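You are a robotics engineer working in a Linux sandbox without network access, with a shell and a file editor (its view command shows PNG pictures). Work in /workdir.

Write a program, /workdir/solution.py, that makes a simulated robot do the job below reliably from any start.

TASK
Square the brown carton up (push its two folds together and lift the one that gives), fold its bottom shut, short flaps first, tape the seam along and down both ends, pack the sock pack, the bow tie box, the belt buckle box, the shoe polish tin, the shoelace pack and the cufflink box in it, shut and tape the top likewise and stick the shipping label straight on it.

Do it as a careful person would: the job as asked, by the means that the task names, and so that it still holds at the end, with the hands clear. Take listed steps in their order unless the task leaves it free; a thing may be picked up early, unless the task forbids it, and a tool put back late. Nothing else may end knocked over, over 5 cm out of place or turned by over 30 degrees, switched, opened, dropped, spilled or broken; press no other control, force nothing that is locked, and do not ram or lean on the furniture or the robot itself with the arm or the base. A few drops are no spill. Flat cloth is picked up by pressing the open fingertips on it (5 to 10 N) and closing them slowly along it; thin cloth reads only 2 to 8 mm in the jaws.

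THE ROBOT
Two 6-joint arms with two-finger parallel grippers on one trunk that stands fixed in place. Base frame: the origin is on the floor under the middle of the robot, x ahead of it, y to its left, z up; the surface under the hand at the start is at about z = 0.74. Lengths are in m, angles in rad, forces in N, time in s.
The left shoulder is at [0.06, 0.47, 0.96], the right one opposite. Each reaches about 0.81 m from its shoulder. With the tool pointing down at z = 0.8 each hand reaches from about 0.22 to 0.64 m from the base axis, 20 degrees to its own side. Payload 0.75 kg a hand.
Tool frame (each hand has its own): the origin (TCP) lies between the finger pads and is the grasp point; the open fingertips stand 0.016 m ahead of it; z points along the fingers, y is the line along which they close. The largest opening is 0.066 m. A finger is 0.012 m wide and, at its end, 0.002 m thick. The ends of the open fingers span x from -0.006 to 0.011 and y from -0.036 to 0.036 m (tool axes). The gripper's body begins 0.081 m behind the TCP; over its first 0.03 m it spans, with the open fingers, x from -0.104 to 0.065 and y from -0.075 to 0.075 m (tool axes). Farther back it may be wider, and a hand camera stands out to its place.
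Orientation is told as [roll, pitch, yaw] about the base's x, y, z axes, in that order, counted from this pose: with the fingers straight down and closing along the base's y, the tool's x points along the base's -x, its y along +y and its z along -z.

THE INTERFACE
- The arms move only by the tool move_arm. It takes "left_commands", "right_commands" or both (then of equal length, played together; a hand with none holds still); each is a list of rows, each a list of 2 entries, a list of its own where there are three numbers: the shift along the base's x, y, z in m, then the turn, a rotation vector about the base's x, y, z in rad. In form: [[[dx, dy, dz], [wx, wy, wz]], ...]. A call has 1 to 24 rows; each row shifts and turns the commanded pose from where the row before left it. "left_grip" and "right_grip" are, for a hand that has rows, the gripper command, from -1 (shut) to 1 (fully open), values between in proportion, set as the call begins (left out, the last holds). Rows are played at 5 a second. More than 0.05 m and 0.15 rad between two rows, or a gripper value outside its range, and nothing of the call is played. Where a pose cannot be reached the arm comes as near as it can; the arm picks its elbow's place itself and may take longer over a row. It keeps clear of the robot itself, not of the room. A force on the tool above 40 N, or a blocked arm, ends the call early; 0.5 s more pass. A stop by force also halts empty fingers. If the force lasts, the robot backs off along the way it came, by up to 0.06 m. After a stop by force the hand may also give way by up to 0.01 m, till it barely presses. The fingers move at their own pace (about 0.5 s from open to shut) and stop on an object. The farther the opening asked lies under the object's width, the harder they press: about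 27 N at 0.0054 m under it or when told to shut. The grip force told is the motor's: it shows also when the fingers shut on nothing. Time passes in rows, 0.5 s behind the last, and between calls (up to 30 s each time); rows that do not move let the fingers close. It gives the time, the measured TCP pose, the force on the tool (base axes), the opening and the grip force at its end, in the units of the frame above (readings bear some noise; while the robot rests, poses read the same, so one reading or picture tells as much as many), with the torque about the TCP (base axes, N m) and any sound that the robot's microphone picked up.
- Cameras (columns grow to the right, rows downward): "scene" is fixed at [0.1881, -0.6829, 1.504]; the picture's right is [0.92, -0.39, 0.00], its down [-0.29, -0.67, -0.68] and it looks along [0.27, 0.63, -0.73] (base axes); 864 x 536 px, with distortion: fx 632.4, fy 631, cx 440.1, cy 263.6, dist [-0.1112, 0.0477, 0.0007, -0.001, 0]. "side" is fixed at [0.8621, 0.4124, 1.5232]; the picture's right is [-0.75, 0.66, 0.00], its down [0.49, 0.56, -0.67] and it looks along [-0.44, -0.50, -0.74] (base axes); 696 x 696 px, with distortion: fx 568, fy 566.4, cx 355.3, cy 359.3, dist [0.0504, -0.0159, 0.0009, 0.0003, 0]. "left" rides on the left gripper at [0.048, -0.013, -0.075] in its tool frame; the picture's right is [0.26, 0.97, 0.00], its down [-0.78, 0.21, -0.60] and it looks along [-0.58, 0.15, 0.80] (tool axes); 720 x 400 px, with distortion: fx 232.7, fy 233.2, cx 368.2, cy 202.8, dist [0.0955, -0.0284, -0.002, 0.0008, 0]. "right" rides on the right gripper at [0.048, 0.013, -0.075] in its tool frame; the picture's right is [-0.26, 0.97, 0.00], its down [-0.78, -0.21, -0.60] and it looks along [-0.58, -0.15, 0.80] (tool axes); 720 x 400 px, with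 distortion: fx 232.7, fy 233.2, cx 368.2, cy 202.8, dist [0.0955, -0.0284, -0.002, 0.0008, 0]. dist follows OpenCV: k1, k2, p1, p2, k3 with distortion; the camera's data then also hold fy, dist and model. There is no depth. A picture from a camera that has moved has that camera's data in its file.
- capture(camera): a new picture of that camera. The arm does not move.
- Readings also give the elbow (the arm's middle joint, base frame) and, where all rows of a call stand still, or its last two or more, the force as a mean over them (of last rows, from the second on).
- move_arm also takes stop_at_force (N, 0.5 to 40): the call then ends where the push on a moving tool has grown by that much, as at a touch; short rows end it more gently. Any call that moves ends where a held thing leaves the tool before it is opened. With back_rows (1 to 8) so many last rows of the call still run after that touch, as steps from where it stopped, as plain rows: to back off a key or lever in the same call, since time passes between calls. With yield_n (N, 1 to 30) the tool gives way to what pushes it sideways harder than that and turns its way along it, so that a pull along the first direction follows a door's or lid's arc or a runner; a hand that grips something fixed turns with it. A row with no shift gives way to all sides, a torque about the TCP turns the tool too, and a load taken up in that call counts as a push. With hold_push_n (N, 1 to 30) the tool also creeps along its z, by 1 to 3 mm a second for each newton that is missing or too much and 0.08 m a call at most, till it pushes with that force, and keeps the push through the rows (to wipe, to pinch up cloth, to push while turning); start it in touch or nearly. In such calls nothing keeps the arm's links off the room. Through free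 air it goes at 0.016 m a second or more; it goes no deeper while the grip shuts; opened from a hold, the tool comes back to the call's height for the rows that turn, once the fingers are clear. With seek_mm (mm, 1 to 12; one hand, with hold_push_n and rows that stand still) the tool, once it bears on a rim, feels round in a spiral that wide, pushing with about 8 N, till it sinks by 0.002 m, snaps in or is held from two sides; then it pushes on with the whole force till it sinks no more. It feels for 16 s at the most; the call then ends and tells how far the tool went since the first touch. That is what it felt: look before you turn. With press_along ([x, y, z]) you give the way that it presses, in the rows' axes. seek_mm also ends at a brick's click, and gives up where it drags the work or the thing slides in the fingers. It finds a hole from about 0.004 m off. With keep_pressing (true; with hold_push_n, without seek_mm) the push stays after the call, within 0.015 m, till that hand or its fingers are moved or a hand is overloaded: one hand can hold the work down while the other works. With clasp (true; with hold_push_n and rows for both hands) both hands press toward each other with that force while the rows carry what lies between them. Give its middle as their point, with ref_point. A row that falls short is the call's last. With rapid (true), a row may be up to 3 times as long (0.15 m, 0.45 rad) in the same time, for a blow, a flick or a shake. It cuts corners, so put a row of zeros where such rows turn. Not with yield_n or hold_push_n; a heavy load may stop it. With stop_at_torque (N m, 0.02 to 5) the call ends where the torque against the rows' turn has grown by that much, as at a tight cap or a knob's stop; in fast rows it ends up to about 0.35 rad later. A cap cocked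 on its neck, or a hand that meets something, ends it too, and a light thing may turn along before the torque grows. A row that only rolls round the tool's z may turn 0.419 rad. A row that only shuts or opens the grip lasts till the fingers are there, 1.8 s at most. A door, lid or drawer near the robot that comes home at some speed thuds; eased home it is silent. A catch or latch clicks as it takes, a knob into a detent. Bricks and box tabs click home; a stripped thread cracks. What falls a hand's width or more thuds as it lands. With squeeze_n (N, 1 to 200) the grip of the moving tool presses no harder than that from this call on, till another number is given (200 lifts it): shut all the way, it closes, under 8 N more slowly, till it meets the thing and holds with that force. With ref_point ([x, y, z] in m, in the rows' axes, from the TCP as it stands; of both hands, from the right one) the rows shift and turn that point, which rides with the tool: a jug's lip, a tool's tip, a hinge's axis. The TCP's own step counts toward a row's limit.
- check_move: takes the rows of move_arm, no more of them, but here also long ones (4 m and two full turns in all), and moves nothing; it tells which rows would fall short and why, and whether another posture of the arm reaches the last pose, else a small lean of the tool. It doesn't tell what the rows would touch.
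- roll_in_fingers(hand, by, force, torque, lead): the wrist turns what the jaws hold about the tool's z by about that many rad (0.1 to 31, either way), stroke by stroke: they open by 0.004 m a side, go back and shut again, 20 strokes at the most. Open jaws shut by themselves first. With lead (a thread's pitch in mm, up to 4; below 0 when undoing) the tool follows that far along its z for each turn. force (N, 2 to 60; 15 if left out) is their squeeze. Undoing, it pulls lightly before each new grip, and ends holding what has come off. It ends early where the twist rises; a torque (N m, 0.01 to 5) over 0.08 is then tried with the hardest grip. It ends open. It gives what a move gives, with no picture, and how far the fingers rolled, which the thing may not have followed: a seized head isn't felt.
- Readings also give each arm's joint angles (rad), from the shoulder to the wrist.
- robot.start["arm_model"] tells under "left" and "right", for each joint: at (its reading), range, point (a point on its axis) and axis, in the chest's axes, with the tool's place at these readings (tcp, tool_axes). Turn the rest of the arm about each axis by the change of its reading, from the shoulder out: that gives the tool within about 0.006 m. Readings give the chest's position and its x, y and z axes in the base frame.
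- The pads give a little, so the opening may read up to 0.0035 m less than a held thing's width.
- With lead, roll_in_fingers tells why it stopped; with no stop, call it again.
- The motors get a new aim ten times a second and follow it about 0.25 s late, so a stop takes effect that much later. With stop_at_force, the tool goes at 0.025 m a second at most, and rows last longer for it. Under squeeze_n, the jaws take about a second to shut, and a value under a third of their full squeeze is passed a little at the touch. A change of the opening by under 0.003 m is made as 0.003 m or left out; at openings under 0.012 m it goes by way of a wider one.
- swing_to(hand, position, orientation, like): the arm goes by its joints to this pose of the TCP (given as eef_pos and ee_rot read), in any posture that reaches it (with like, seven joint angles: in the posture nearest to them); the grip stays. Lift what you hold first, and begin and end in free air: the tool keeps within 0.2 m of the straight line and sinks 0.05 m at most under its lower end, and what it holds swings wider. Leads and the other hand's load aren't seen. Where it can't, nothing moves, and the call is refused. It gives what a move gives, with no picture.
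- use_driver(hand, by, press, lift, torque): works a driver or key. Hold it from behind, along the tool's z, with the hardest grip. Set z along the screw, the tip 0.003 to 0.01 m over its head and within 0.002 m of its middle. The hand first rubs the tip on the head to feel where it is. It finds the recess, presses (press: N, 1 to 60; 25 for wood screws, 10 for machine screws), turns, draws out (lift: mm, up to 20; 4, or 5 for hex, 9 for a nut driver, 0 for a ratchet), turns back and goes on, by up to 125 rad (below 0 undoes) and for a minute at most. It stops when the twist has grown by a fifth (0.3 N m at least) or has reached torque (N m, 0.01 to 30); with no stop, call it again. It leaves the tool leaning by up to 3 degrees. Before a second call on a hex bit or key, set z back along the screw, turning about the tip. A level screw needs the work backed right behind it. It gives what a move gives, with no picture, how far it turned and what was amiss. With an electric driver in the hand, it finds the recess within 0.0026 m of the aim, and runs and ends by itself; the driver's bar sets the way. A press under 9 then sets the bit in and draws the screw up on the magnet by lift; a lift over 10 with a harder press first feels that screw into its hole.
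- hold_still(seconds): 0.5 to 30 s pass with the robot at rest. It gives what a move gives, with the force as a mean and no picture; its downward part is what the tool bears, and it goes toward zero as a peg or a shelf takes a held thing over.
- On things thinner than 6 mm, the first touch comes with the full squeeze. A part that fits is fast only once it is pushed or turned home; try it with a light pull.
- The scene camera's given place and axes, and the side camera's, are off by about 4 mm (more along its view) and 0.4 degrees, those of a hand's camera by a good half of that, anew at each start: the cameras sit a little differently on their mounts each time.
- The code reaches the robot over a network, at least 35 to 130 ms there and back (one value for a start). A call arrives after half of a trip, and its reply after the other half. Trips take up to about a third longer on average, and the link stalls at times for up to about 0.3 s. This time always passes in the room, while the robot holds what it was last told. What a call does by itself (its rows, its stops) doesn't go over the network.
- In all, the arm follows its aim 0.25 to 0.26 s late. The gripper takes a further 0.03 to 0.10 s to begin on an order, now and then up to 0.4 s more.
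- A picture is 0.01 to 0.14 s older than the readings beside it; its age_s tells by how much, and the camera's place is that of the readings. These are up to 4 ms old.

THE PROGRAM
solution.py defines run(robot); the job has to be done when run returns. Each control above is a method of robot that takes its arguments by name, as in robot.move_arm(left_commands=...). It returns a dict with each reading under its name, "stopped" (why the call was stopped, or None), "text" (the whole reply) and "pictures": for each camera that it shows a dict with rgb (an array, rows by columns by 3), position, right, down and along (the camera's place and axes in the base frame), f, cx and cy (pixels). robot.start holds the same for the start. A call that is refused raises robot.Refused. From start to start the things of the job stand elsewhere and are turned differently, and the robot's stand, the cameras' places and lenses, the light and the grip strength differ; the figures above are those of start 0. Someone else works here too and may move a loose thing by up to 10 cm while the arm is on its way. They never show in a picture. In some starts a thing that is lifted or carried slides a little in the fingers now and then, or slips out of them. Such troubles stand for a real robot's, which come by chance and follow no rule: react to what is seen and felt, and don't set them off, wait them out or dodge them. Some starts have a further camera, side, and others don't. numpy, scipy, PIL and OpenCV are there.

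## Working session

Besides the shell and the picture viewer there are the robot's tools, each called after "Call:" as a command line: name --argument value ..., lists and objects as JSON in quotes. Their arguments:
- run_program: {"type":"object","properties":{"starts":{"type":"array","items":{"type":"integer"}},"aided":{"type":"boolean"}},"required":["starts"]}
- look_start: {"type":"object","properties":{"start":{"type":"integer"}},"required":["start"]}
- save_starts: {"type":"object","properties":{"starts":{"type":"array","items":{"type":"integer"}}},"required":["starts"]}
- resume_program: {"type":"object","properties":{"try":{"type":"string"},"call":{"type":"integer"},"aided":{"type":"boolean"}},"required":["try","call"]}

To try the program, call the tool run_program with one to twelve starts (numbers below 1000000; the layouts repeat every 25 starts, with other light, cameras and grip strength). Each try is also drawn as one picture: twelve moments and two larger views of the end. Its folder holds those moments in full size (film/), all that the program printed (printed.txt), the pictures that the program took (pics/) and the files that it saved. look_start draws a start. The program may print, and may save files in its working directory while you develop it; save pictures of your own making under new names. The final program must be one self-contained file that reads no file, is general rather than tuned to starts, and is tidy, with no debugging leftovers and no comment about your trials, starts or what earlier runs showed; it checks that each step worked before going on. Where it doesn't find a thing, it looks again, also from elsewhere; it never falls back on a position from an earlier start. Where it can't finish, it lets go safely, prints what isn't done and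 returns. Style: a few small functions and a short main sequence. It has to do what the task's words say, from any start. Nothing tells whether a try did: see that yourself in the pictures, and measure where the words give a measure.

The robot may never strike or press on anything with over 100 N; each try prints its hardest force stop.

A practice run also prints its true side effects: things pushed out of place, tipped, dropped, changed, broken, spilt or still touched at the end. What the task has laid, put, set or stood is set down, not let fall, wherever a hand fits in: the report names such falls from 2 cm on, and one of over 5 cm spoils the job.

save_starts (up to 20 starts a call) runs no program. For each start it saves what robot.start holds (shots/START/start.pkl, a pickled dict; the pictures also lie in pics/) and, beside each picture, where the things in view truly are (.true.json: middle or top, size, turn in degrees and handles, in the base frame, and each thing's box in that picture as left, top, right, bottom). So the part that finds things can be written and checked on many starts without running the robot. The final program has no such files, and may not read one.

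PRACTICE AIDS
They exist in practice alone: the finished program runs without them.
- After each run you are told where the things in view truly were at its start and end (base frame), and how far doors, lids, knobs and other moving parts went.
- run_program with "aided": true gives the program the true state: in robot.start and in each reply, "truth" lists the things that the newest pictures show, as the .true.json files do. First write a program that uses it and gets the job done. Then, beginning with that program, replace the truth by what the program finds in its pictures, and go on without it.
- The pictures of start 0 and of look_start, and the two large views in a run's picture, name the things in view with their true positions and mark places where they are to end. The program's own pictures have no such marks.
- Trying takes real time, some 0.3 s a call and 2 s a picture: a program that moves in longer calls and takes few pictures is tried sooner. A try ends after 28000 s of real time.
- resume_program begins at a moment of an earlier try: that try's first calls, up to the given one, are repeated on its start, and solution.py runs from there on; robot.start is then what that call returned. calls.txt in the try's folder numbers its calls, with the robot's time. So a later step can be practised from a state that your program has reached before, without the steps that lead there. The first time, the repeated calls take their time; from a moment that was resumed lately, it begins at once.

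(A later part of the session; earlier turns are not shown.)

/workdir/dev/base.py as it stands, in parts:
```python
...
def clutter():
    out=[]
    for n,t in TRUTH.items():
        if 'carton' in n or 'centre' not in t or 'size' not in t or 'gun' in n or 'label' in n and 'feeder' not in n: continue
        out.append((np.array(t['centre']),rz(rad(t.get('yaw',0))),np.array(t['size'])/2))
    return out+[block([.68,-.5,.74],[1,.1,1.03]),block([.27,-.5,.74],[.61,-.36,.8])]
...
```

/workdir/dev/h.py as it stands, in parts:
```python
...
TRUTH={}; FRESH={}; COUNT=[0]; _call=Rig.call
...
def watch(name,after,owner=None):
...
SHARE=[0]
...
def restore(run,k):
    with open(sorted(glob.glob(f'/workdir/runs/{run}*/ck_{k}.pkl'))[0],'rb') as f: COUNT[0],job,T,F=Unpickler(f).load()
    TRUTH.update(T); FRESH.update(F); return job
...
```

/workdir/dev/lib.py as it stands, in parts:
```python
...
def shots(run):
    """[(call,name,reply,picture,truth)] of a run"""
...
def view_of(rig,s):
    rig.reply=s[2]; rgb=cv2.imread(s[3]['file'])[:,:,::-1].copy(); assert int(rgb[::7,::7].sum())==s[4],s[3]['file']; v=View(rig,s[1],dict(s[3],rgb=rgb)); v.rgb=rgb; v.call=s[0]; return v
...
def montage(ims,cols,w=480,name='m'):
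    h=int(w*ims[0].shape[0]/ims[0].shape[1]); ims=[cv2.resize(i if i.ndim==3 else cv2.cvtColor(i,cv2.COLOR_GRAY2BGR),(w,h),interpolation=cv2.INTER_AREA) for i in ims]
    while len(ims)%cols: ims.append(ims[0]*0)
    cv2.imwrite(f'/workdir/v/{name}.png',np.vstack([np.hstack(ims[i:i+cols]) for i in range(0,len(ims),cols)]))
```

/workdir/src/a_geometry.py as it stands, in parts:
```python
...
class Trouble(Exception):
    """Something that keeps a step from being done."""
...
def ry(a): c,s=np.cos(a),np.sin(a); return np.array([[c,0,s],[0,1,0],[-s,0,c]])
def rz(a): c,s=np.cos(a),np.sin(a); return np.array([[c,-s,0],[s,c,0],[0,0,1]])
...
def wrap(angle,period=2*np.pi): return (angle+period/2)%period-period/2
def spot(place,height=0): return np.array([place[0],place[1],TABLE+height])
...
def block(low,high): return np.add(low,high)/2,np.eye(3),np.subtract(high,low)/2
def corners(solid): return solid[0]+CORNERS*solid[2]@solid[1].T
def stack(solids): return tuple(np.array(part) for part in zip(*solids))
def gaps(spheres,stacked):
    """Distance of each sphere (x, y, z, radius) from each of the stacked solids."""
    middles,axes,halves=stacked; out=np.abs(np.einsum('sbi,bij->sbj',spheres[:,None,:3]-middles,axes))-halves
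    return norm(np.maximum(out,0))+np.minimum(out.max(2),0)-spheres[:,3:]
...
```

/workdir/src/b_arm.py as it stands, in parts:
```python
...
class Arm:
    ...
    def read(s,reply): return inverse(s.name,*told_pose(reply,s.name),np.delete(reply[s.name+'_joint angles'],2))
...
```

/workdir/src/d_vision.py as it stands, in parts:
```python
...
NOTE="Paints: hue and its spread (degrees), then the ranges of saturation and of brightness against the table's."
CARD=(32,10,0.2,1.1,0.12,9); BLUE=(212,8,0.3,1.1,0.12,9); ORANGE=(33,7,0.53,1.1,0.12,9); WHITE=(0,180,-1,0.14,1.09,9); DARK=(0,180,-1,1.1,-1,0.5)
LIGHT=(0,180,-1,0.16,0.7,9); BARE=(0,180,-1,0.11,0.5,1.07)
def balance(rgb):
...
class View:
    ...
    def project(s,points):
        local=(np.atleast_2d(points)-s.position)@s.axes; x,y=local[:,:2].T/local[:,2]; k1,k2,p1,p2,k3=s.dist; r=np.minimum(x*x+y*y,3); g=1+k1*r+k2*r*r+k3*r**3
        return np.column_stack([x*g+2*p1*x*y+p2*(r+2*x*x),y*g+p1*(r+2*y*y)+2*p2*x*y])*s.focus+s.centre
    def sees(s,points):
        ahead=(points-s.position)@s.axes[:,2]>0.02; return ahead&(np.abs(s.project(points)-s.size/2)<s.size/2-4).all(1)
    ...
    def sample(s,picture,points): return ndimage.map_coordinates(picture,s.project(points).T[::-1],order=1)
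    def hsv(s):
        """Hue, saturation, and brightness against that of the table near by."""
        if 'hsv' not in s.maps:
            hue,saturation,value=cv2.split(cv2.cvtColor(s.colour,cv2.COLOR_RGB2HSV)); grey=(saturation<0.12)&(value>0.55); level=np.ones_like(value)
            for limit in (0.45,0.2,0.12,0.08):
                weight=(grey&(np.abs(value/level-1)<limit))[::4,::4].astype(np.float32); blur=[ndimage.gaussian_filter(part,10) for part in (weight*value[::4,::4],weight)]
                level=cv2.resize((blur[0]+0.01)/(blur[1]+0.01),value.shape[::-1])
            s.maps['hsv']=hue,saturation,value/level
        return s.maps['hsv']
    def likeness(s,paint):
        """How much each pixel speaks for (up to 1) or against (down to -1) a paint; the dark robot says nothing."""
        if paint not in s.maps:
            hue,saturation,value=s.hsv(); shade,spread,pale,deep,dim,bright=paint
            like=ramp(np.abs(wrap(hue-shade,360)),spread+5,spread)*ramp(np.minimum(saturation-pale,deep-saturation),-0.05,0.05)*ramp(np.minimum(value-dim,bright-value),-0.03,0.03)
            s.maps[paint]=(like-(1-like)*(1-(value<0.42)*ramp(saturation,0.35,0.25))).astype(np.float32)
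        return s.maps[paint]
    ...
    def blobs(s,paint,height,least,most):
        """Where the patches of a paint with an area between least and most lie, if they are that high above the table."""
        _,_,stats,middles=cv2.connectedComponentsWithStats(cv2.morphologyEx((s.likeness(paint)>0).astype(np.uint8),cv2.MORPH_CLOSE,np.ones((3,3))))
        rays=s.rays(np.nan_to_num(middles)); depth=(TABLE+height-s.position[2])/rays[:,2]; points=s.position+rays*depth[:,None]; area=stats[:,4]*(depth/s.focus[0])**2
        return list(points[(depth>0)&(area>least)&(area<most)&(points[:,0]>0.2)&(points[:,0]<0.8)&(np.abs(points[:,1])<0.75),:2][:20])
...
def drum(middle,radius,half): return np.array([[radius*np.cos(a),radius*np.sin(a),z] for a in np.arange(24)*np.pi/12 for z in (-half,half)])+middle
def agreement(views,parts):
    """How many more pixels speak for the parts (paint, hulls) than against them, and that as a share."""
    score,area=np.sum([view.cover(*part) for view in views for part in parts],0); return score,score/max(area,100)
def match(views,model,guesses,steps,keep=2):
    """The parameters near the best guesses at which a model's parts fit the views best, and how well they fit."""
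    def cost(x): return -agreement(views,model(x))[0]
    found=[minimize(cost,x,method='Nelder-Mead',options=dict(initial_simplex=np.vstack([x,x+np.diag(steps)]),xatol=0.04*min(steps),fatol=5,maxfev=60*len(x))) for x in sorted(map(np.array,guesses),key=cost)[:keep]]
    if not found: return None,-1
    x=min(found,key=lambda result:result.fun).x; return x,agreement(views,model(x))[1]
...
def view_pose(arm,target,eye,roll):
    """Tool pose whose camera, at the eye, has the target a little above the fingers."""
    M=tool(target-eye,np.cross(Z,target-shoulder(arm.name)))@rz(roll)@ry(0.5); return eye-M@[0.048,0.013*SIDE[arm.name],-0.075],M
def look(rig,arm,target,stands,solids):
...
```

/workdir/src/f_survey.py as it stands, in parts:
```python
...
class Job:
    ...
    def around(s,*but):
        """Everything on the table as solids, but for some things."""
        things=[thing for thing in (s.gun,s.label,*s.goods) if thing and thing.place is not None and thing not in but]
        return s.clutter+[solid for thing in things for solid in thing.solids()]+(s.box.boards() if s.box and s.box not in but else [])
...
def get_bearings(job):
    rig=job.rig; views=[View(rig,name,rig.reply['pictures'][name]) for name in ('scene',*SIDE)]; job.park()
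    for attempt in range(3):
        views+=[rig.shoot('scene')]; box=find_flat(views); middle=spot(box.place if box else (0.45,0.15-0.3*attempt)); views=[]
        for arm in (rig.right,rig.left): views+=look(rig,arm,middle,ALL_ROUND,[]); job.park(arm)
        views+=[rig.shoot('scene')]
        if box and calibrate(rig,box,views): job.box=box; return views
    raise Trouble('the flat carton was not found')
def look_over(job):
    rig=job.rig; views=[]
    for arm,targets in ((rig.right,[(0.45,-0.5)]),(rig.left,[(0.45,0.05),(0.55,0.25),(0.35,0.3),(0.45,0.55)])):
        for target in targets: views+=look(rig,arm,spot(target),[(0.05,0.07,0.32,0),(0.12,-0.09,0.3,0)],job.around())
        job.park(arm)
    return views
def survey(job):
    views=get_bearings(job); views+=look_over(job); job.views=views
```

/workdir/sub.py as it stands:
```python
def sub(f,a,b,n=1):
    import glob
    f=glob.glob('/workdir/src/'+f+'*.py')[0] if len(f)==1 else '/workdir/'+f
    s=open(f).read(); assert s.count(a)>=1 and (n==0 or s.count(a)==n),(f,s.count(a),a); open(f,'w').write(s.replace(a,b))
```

View /workdir/v/m.png

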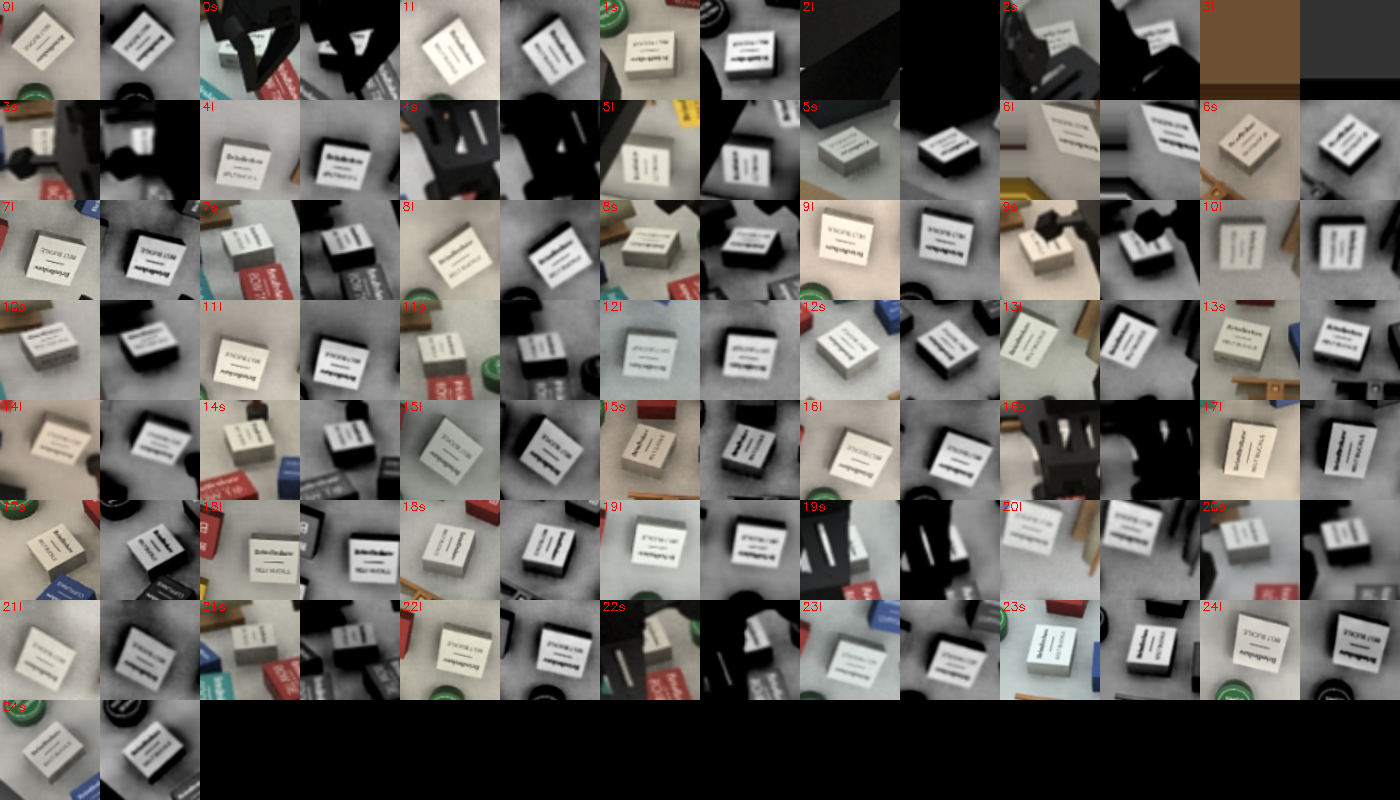

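```bash
cd /workdir; cat >> src/e_things.py <<'E'
class Thing:
    """Something that lies on the table and is known by the paints of its parts."""
    place=None
    def frame(s,place=None):
        place=s.place if place is None else place; return spot(place),rz(place[2])
    def solids(s,place=None):
        p,K=s.frame(place); return [(p+K@middle,K,half) for middle,_,half in s.blocks]
    def painted(s,place):
        p,K=s.frame(place); return [(paint,[p+points@K.T for points in hulls]) for paint,hulls in s.parts]
    def fit(s,views):
        """The place that fits the views best, and how well."""
        spots={tuple((xy/0.02).round()):xy for view in views for xy in view.blobs(*s.patch)}; spots=sorted(spots.values(),key=lambda xy:-s.patch_score(views,xy))[:4]
        guesses=[(*xy,heading) for xy in spots for heading in s.headings]+([] if s.place is None else [s.place])
        return match(views,s.painted,guesses,[0.005,0.005,0.1])
    def patch_score(s,views,xy): return agreement(views,[(s.patch[0],[drum(spot(xy,s.patch[1]),0.025,0)])])[0]
    def find(s,views):
        place,share=s.fit(views)
        if share>0.3: s.place=place
        return share>0.3
class Gun(Thing):
    """The tape gun. Its place is that of its roll, with x along the handle to the front; `roller` is from there."""
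    name='tape gun'; patch=BLUE,0.053,0.001,0.008; headings=np.arange(0,6.2,0.26); roller=np.array([0.103,-0.059,0.029])
    parts=[(BLUE,[drum(Z*0.053,0.037,0.001),corners(block([-0.192,-0.036,0.013],[-0.062,-0.014,0.045]))]),(ORANGE,[drum(Z*0.029,0.0535,0.024)])]
    blocks=[block([-0.054,-0.054,0],[0.054,0.054,0.06]),block([-0.195,-0.04,0],[-0.04,-0.01,0.047]),block([0.03,-0.072,0],[0.115,-0.03,0.058])]
class Label(Thing):
    """The label on its feeder. Its place is that of its middle, with x pointing away from its free end."""
    name='label'; size=np.array([0.114,0.076]); height=0.075; patch=WHITE,height,0.002,0.012; headings=np.arange(0,6.2,0.35)
    blocks=[block([-0.034,-0.059,0],[0.086,0.059,height]),block([*-size/2,height-0.001],[*size/2,height+0.001])]
    parts=[(DARK,[corners(blocks[0])])]+[(LIGHT,[corners(blocks[1])])]*2
class Good(Thing):
    """One of the things to pack, with the stack (row) that it goes on and how far the hand tilts to get it there."""
    def __init__(s,name,paint,size,row,tilt):
        s.name=name; s.paint=paint; s.row=row; s.tilt=rad(tilt); s.round='tin' in name; s.lay(size)
    def lay(s,size):
        """Take the thing to lie with this length, width and height."""
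        s.size=np.array(size); s.blocks=[(Z*size[2]/2,np.eye(3),s.size/2)]; s.patch=s.paint,size[2],size[0]*size[1]/4,0.012
        hull=drum(Z*size[2]/2,size[0]/2,size[2]/2) if s.round else corners(s.blocks[0]); s.parts=[(s.paint,[hull[1::2] if s.paint==WHITE else hull])]
        s.headings=[0] if s.round else np.arange(0,3.1,0.26)
def shopping_list():
    """The goods in the order in which they build two low stacks."""
    return [Good('bow tie box',(0,10,0.3,0.9,0.15,9),[0.085,0.048,0.026],-1,15),Good('sock pack',(186,12,0.22,0.9,0.15,9),[0.085,0.05,0.038],1,14),
            Good('shoelace pack',(47,6,0.42,1.1,0.3,9),[0.075,0.034,0.02],-1,11),Good('belt buckle box',WHITE,[0.056,0.05,0.024],1,8),
            Good('cufflink box',(225,8,0.28,0.9,0.15,9),[0.05,0.044,0.03],-1,6),Good('shoe polish tin',(135,22,0.18,0.9,0.1,9),[0.053,0.053,0.022],1,5)]
E
python3 - <<'E'
exec(open('/workdir/sub.py').read())
sub('d',"WHITE=(0,180,-1,0.14,1.09,9)","WHITE=(0,180,-1,0.14,1.07,9)")
sub('d',"LIGHT=(0,180,-1,0.16,0.7,9); BARE=(0,180,-1,0.11,0.5,1.07)","LIGHT=(0,180,-1,0.2,0.7,9)")
sub('d',"            s.maps[paint]=(like-","            like=cv2.morphologyEx(like,cv2.MORPH_CLOSE,np.ones((5,5))); s.maps[paint]=(like-")
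sub('d',"cv2.morphologyEx((s.likeness(paint)>0).astype(np.uint8),cv2.MORPH_CLOSE,np.ones((3,3)))","(s.likeness(paint)>0.2).astype(np.uint8)")
sub('d',"gaussian_filter(part,10)","gaussian_filter(part,14)")
sub('d',"rz(roll)@ry(0.5)","rz(roll)@ry(0.4)")
sub('f',"""    views=get_bearings(job); views+=look_over(job); job.views=views
""","""    views=get_bearings(job); views+=look_over(job); take_stock(job,views)
def take_stock(job,views):
    job.gun,job.label,job.goods=Gun(),Label(),shopping_list()
    for thing in (job.gun,job.label,*job.goods):
        if not thing.find(views): raise Trouble(f'the {thing.name} was not found')
    map_clutter(job,views)
def map_clutter(job,views):
    \"\"\"Whatever else stands on the table: the space through which no two views show the bare top, as columns.\"\"\"
    grid=np.moveaxis(np.mgrid[0.2:0.699:0.005,-0.7:0.699:0.005,TABLE+0.002:TABLE+0.1:0.02],0,-1); points=grid.reshape(-1,3); votes=0
    for view in views:
        _,saturation,value=view.hsv(); votes+=view.sees(points)&(view.sample(((saturation<0.13)&(value>0.6)).astype(np.float32),points)>0.9)
    heights=0.02*np.cumprod(votes.reshape(grid.shape[:3])<2,axis=2).sum(2); floor=grid[:,:,0].reshape(-1,3)
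    job.clutter=[]; job.edge=grid[np.argmax((heights[:,40:-40]==0).mean(1)>0.3),0,0,0]; known=stack([(spot(middle),M,half) for middle,M,half in job.around()])
    heights[(gaps(np.column_stack([floor,np.full(len(floor),0.014)]),known).min(1).reshape(heights.shape)<0)|(grid[:,:,0,0]<job.edge+0.01)]=0
    tiles=(heights*ndimage.binary_opening(heights>0,np.ones((2,2)))).reshape(50,2,140,2).max((1,3))
    while tiles.any():
        i,j=np.argwhere(tiles)[0]; height=tiles[i,j]; wide=np.argmin(np.append(tiles[i,j:]==height,False)); deep=np.argmin(np.append((tiles[i:,j:j+wide]==height).all(1),False))
        low=np.array([0.1975+0.01*i,-0.7025+0.01*j,TABLE]); job.clutter.append(block(low,low+[0.01*deep,0.01*wide,height])); tiles[i:i+deep,j:j+wide]=0
""")
E
cat > dev/h2.py <<'E'
def thing_error(s):
    t=TRUTH.get({'tape gun':'blue tape gun','label':'shipping label'}.get(s.name,s.name))
    if not t or s.place is None: return ''
    p,K=s.frame(); yaw=t['yaw']
    if s.name=='tape gun': p=p+K@[-0.041,-0.008,0]; period=360
    elif s.name=='label': yaw+=90; period=180
    else: period=1e-3 if s.round else 90 if s.size[0]<0.06 else 180
    return f"ERR {np.round((p-t['centre'])[:2]*1000).astype(int)} {wrap(deg(s.place[2])-yaw,period):.0f}"
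watch('match',lambda out,t,*a:SHARE.__setitem__(0,out[1]))
watch('find',lambda out,t,s,views:log('##',COUNT[0],s.name,out,f'{SHARE[0]:.2f} {t:.1f}s',s.place,thing_error(s)),Thing)
E
cat >> dev/lib.py <<'E'
def plan_view(job,extra=(),res=0.0016):
    im=np.full((int(0.56/res),int(1.4/res),3),255,np.uint8); px=lambda P:np.column_stack([(0.7-P[:,1])/res,(0.74-P[:,0])/res]).astype(np.int32)
    for b in job.clutter: g=int(230-(b[0][2]+b[2][2]-TABLE)*2000); cv2.fillConvexPoly(im,cv2.convexHull(px(corners(b))),(g,g,g))
    for b in job.around()[len(job.clutter):]: cv2.polylines(im,[cv2.convexHull(px(corners(b)))],True,(0,0,255),1)
    for b in extra: cv2.polylines(im,[cv2.convexHull(px(corners(b)))],True,(255,0,0),1)
    cv2.polylines(im,[px(np.array([[job.edge,-1,0],[job.edge,1,0]]))],False,(0,160,0),1); return im
E
cat > /tmp/a.py <<'E'
exec(open('/workdir/dev/lib.py').read())
log=print; ims=[]
for run in sys.argv[1:]:
    job=restore(run,1); V=[view_of(job.rig,s) for s in shots(run)][1:]; t=time.time(); take_stock(job,V); print(len(job.clutter),job.edge,time.time()-t); ims.append(plan_view(job))
montage(ims,min(2,len(ims)),875)
E
python3 /tmp/a.py 066
```

```text
## 57 tape gun True 0.45 1.9s [ 0.635 -0.697  6.08 ] ERR [ 1 -3] -1
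## 57 label True 0.65 1.6s [ 0.639 -0.089  0.071] ERR [-1 -4] -1
## 57 bow tie box True 0.80 0.5s [ 0.386 -0.155  1.544] ERR [-1 -2] -1
## 57 sock pack True 0.83 0.5s [ 0.343 -0.025  1.609] ERR [ 1 -3] -4
## 57 shoelace pack True 0.78 0.5s [ 0.502 -0.097  0.437] ERR [ 1 -3] 1
## 57 belt buckle box True 0.60 0.4s [0.446 0.035 1.615] ERR [ 1 -1] -0
## 57 cufflink box True 0.81 0.4s [0.31  0.098 0.21 ] ERR [ 0 -3] 0
## 57 shoe polish tin True 0.67 0.4s [ 0.543  0.008 -0.021] ERR [-3 -2] 0
153 0.28500000000000003 6.726465702056885
```

View /workdir/v/m.png

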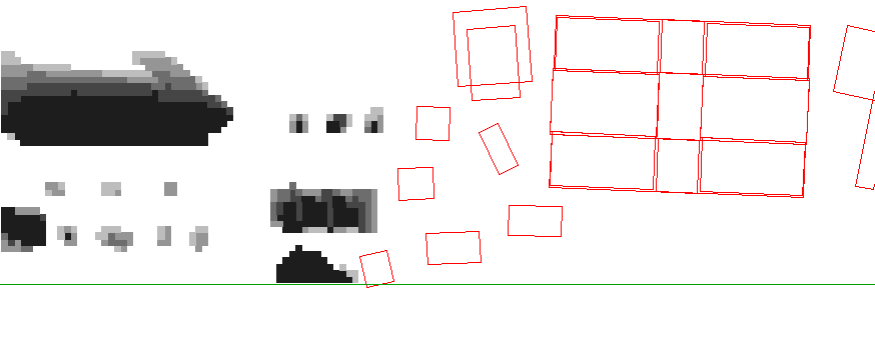

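```bash
cd /workdir; cat > /tmp/b.py <<'E'
exec(open('/workdir/dev/lib.py').read())
job=restore('066',1); V=[view_of(job.rig,s) for s in shots('066')][1:]; P=np.array([[0.31,0.21,0.742]])
for v in V:
    if v.sees(P)[0]: print(v.call,v.name,v.position,v.project(P)[0].round(),[round(float(v.sample(m,P)[0]),2) for m in v.hsv()])
print([v.position.round(2).tolist() for v in V[-8:]])
E
python3 /tmp/b.py
```

```text
35 scene [ 0.249 -0.911  1.524] [292. 180.] [196.29, 0.02, 1.01]
50 left [0.341 0.388 1.06 ] [268. 160.] [23.77, 0.1, 0.25]
52 left [0.199 0.289 1.041] [254. 158.] [57.7, 0.03, 0.24]
[[0.41, 0.19, 1.06], [0.3, 0.08, 1.04], [0.5, 0.36, 1.06], [0.4, 0.22, 1.04], [0.34, 0.39, 1.06], [0.2, 0.29, 1.04], [0.38, 0.61, 1.06], [0.35, 0.44, 1.04]]
```

```bash
cd /workdir; ls runs/062*/pics | grep -E 'right|left' | tail -8 | tr '\n' ' '; python3 - <<'E'
import cv2,glob,numpy as np
fs=sorted(glob.glob('/workdir/runs/062*/pics/*right.png'))[-3:]+sorted(glob.glob('/workdir/runs/062*/pics/*left.png'))[-2:-1]
ims=[(255*(cv2.imread(f)/255.)**0.75).astype(np.uint8) for f in fs]
cv2.imwrite('/workdir/v/m.png',np.vstack([np.hstack(ims[:2]),np.hstack(ims[2:])]))
E
```

```text
671_right.json 671_right.png 677_right.json 677_right.png 680_left.json 680_left.png 746_left.json 746_left.png 
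```

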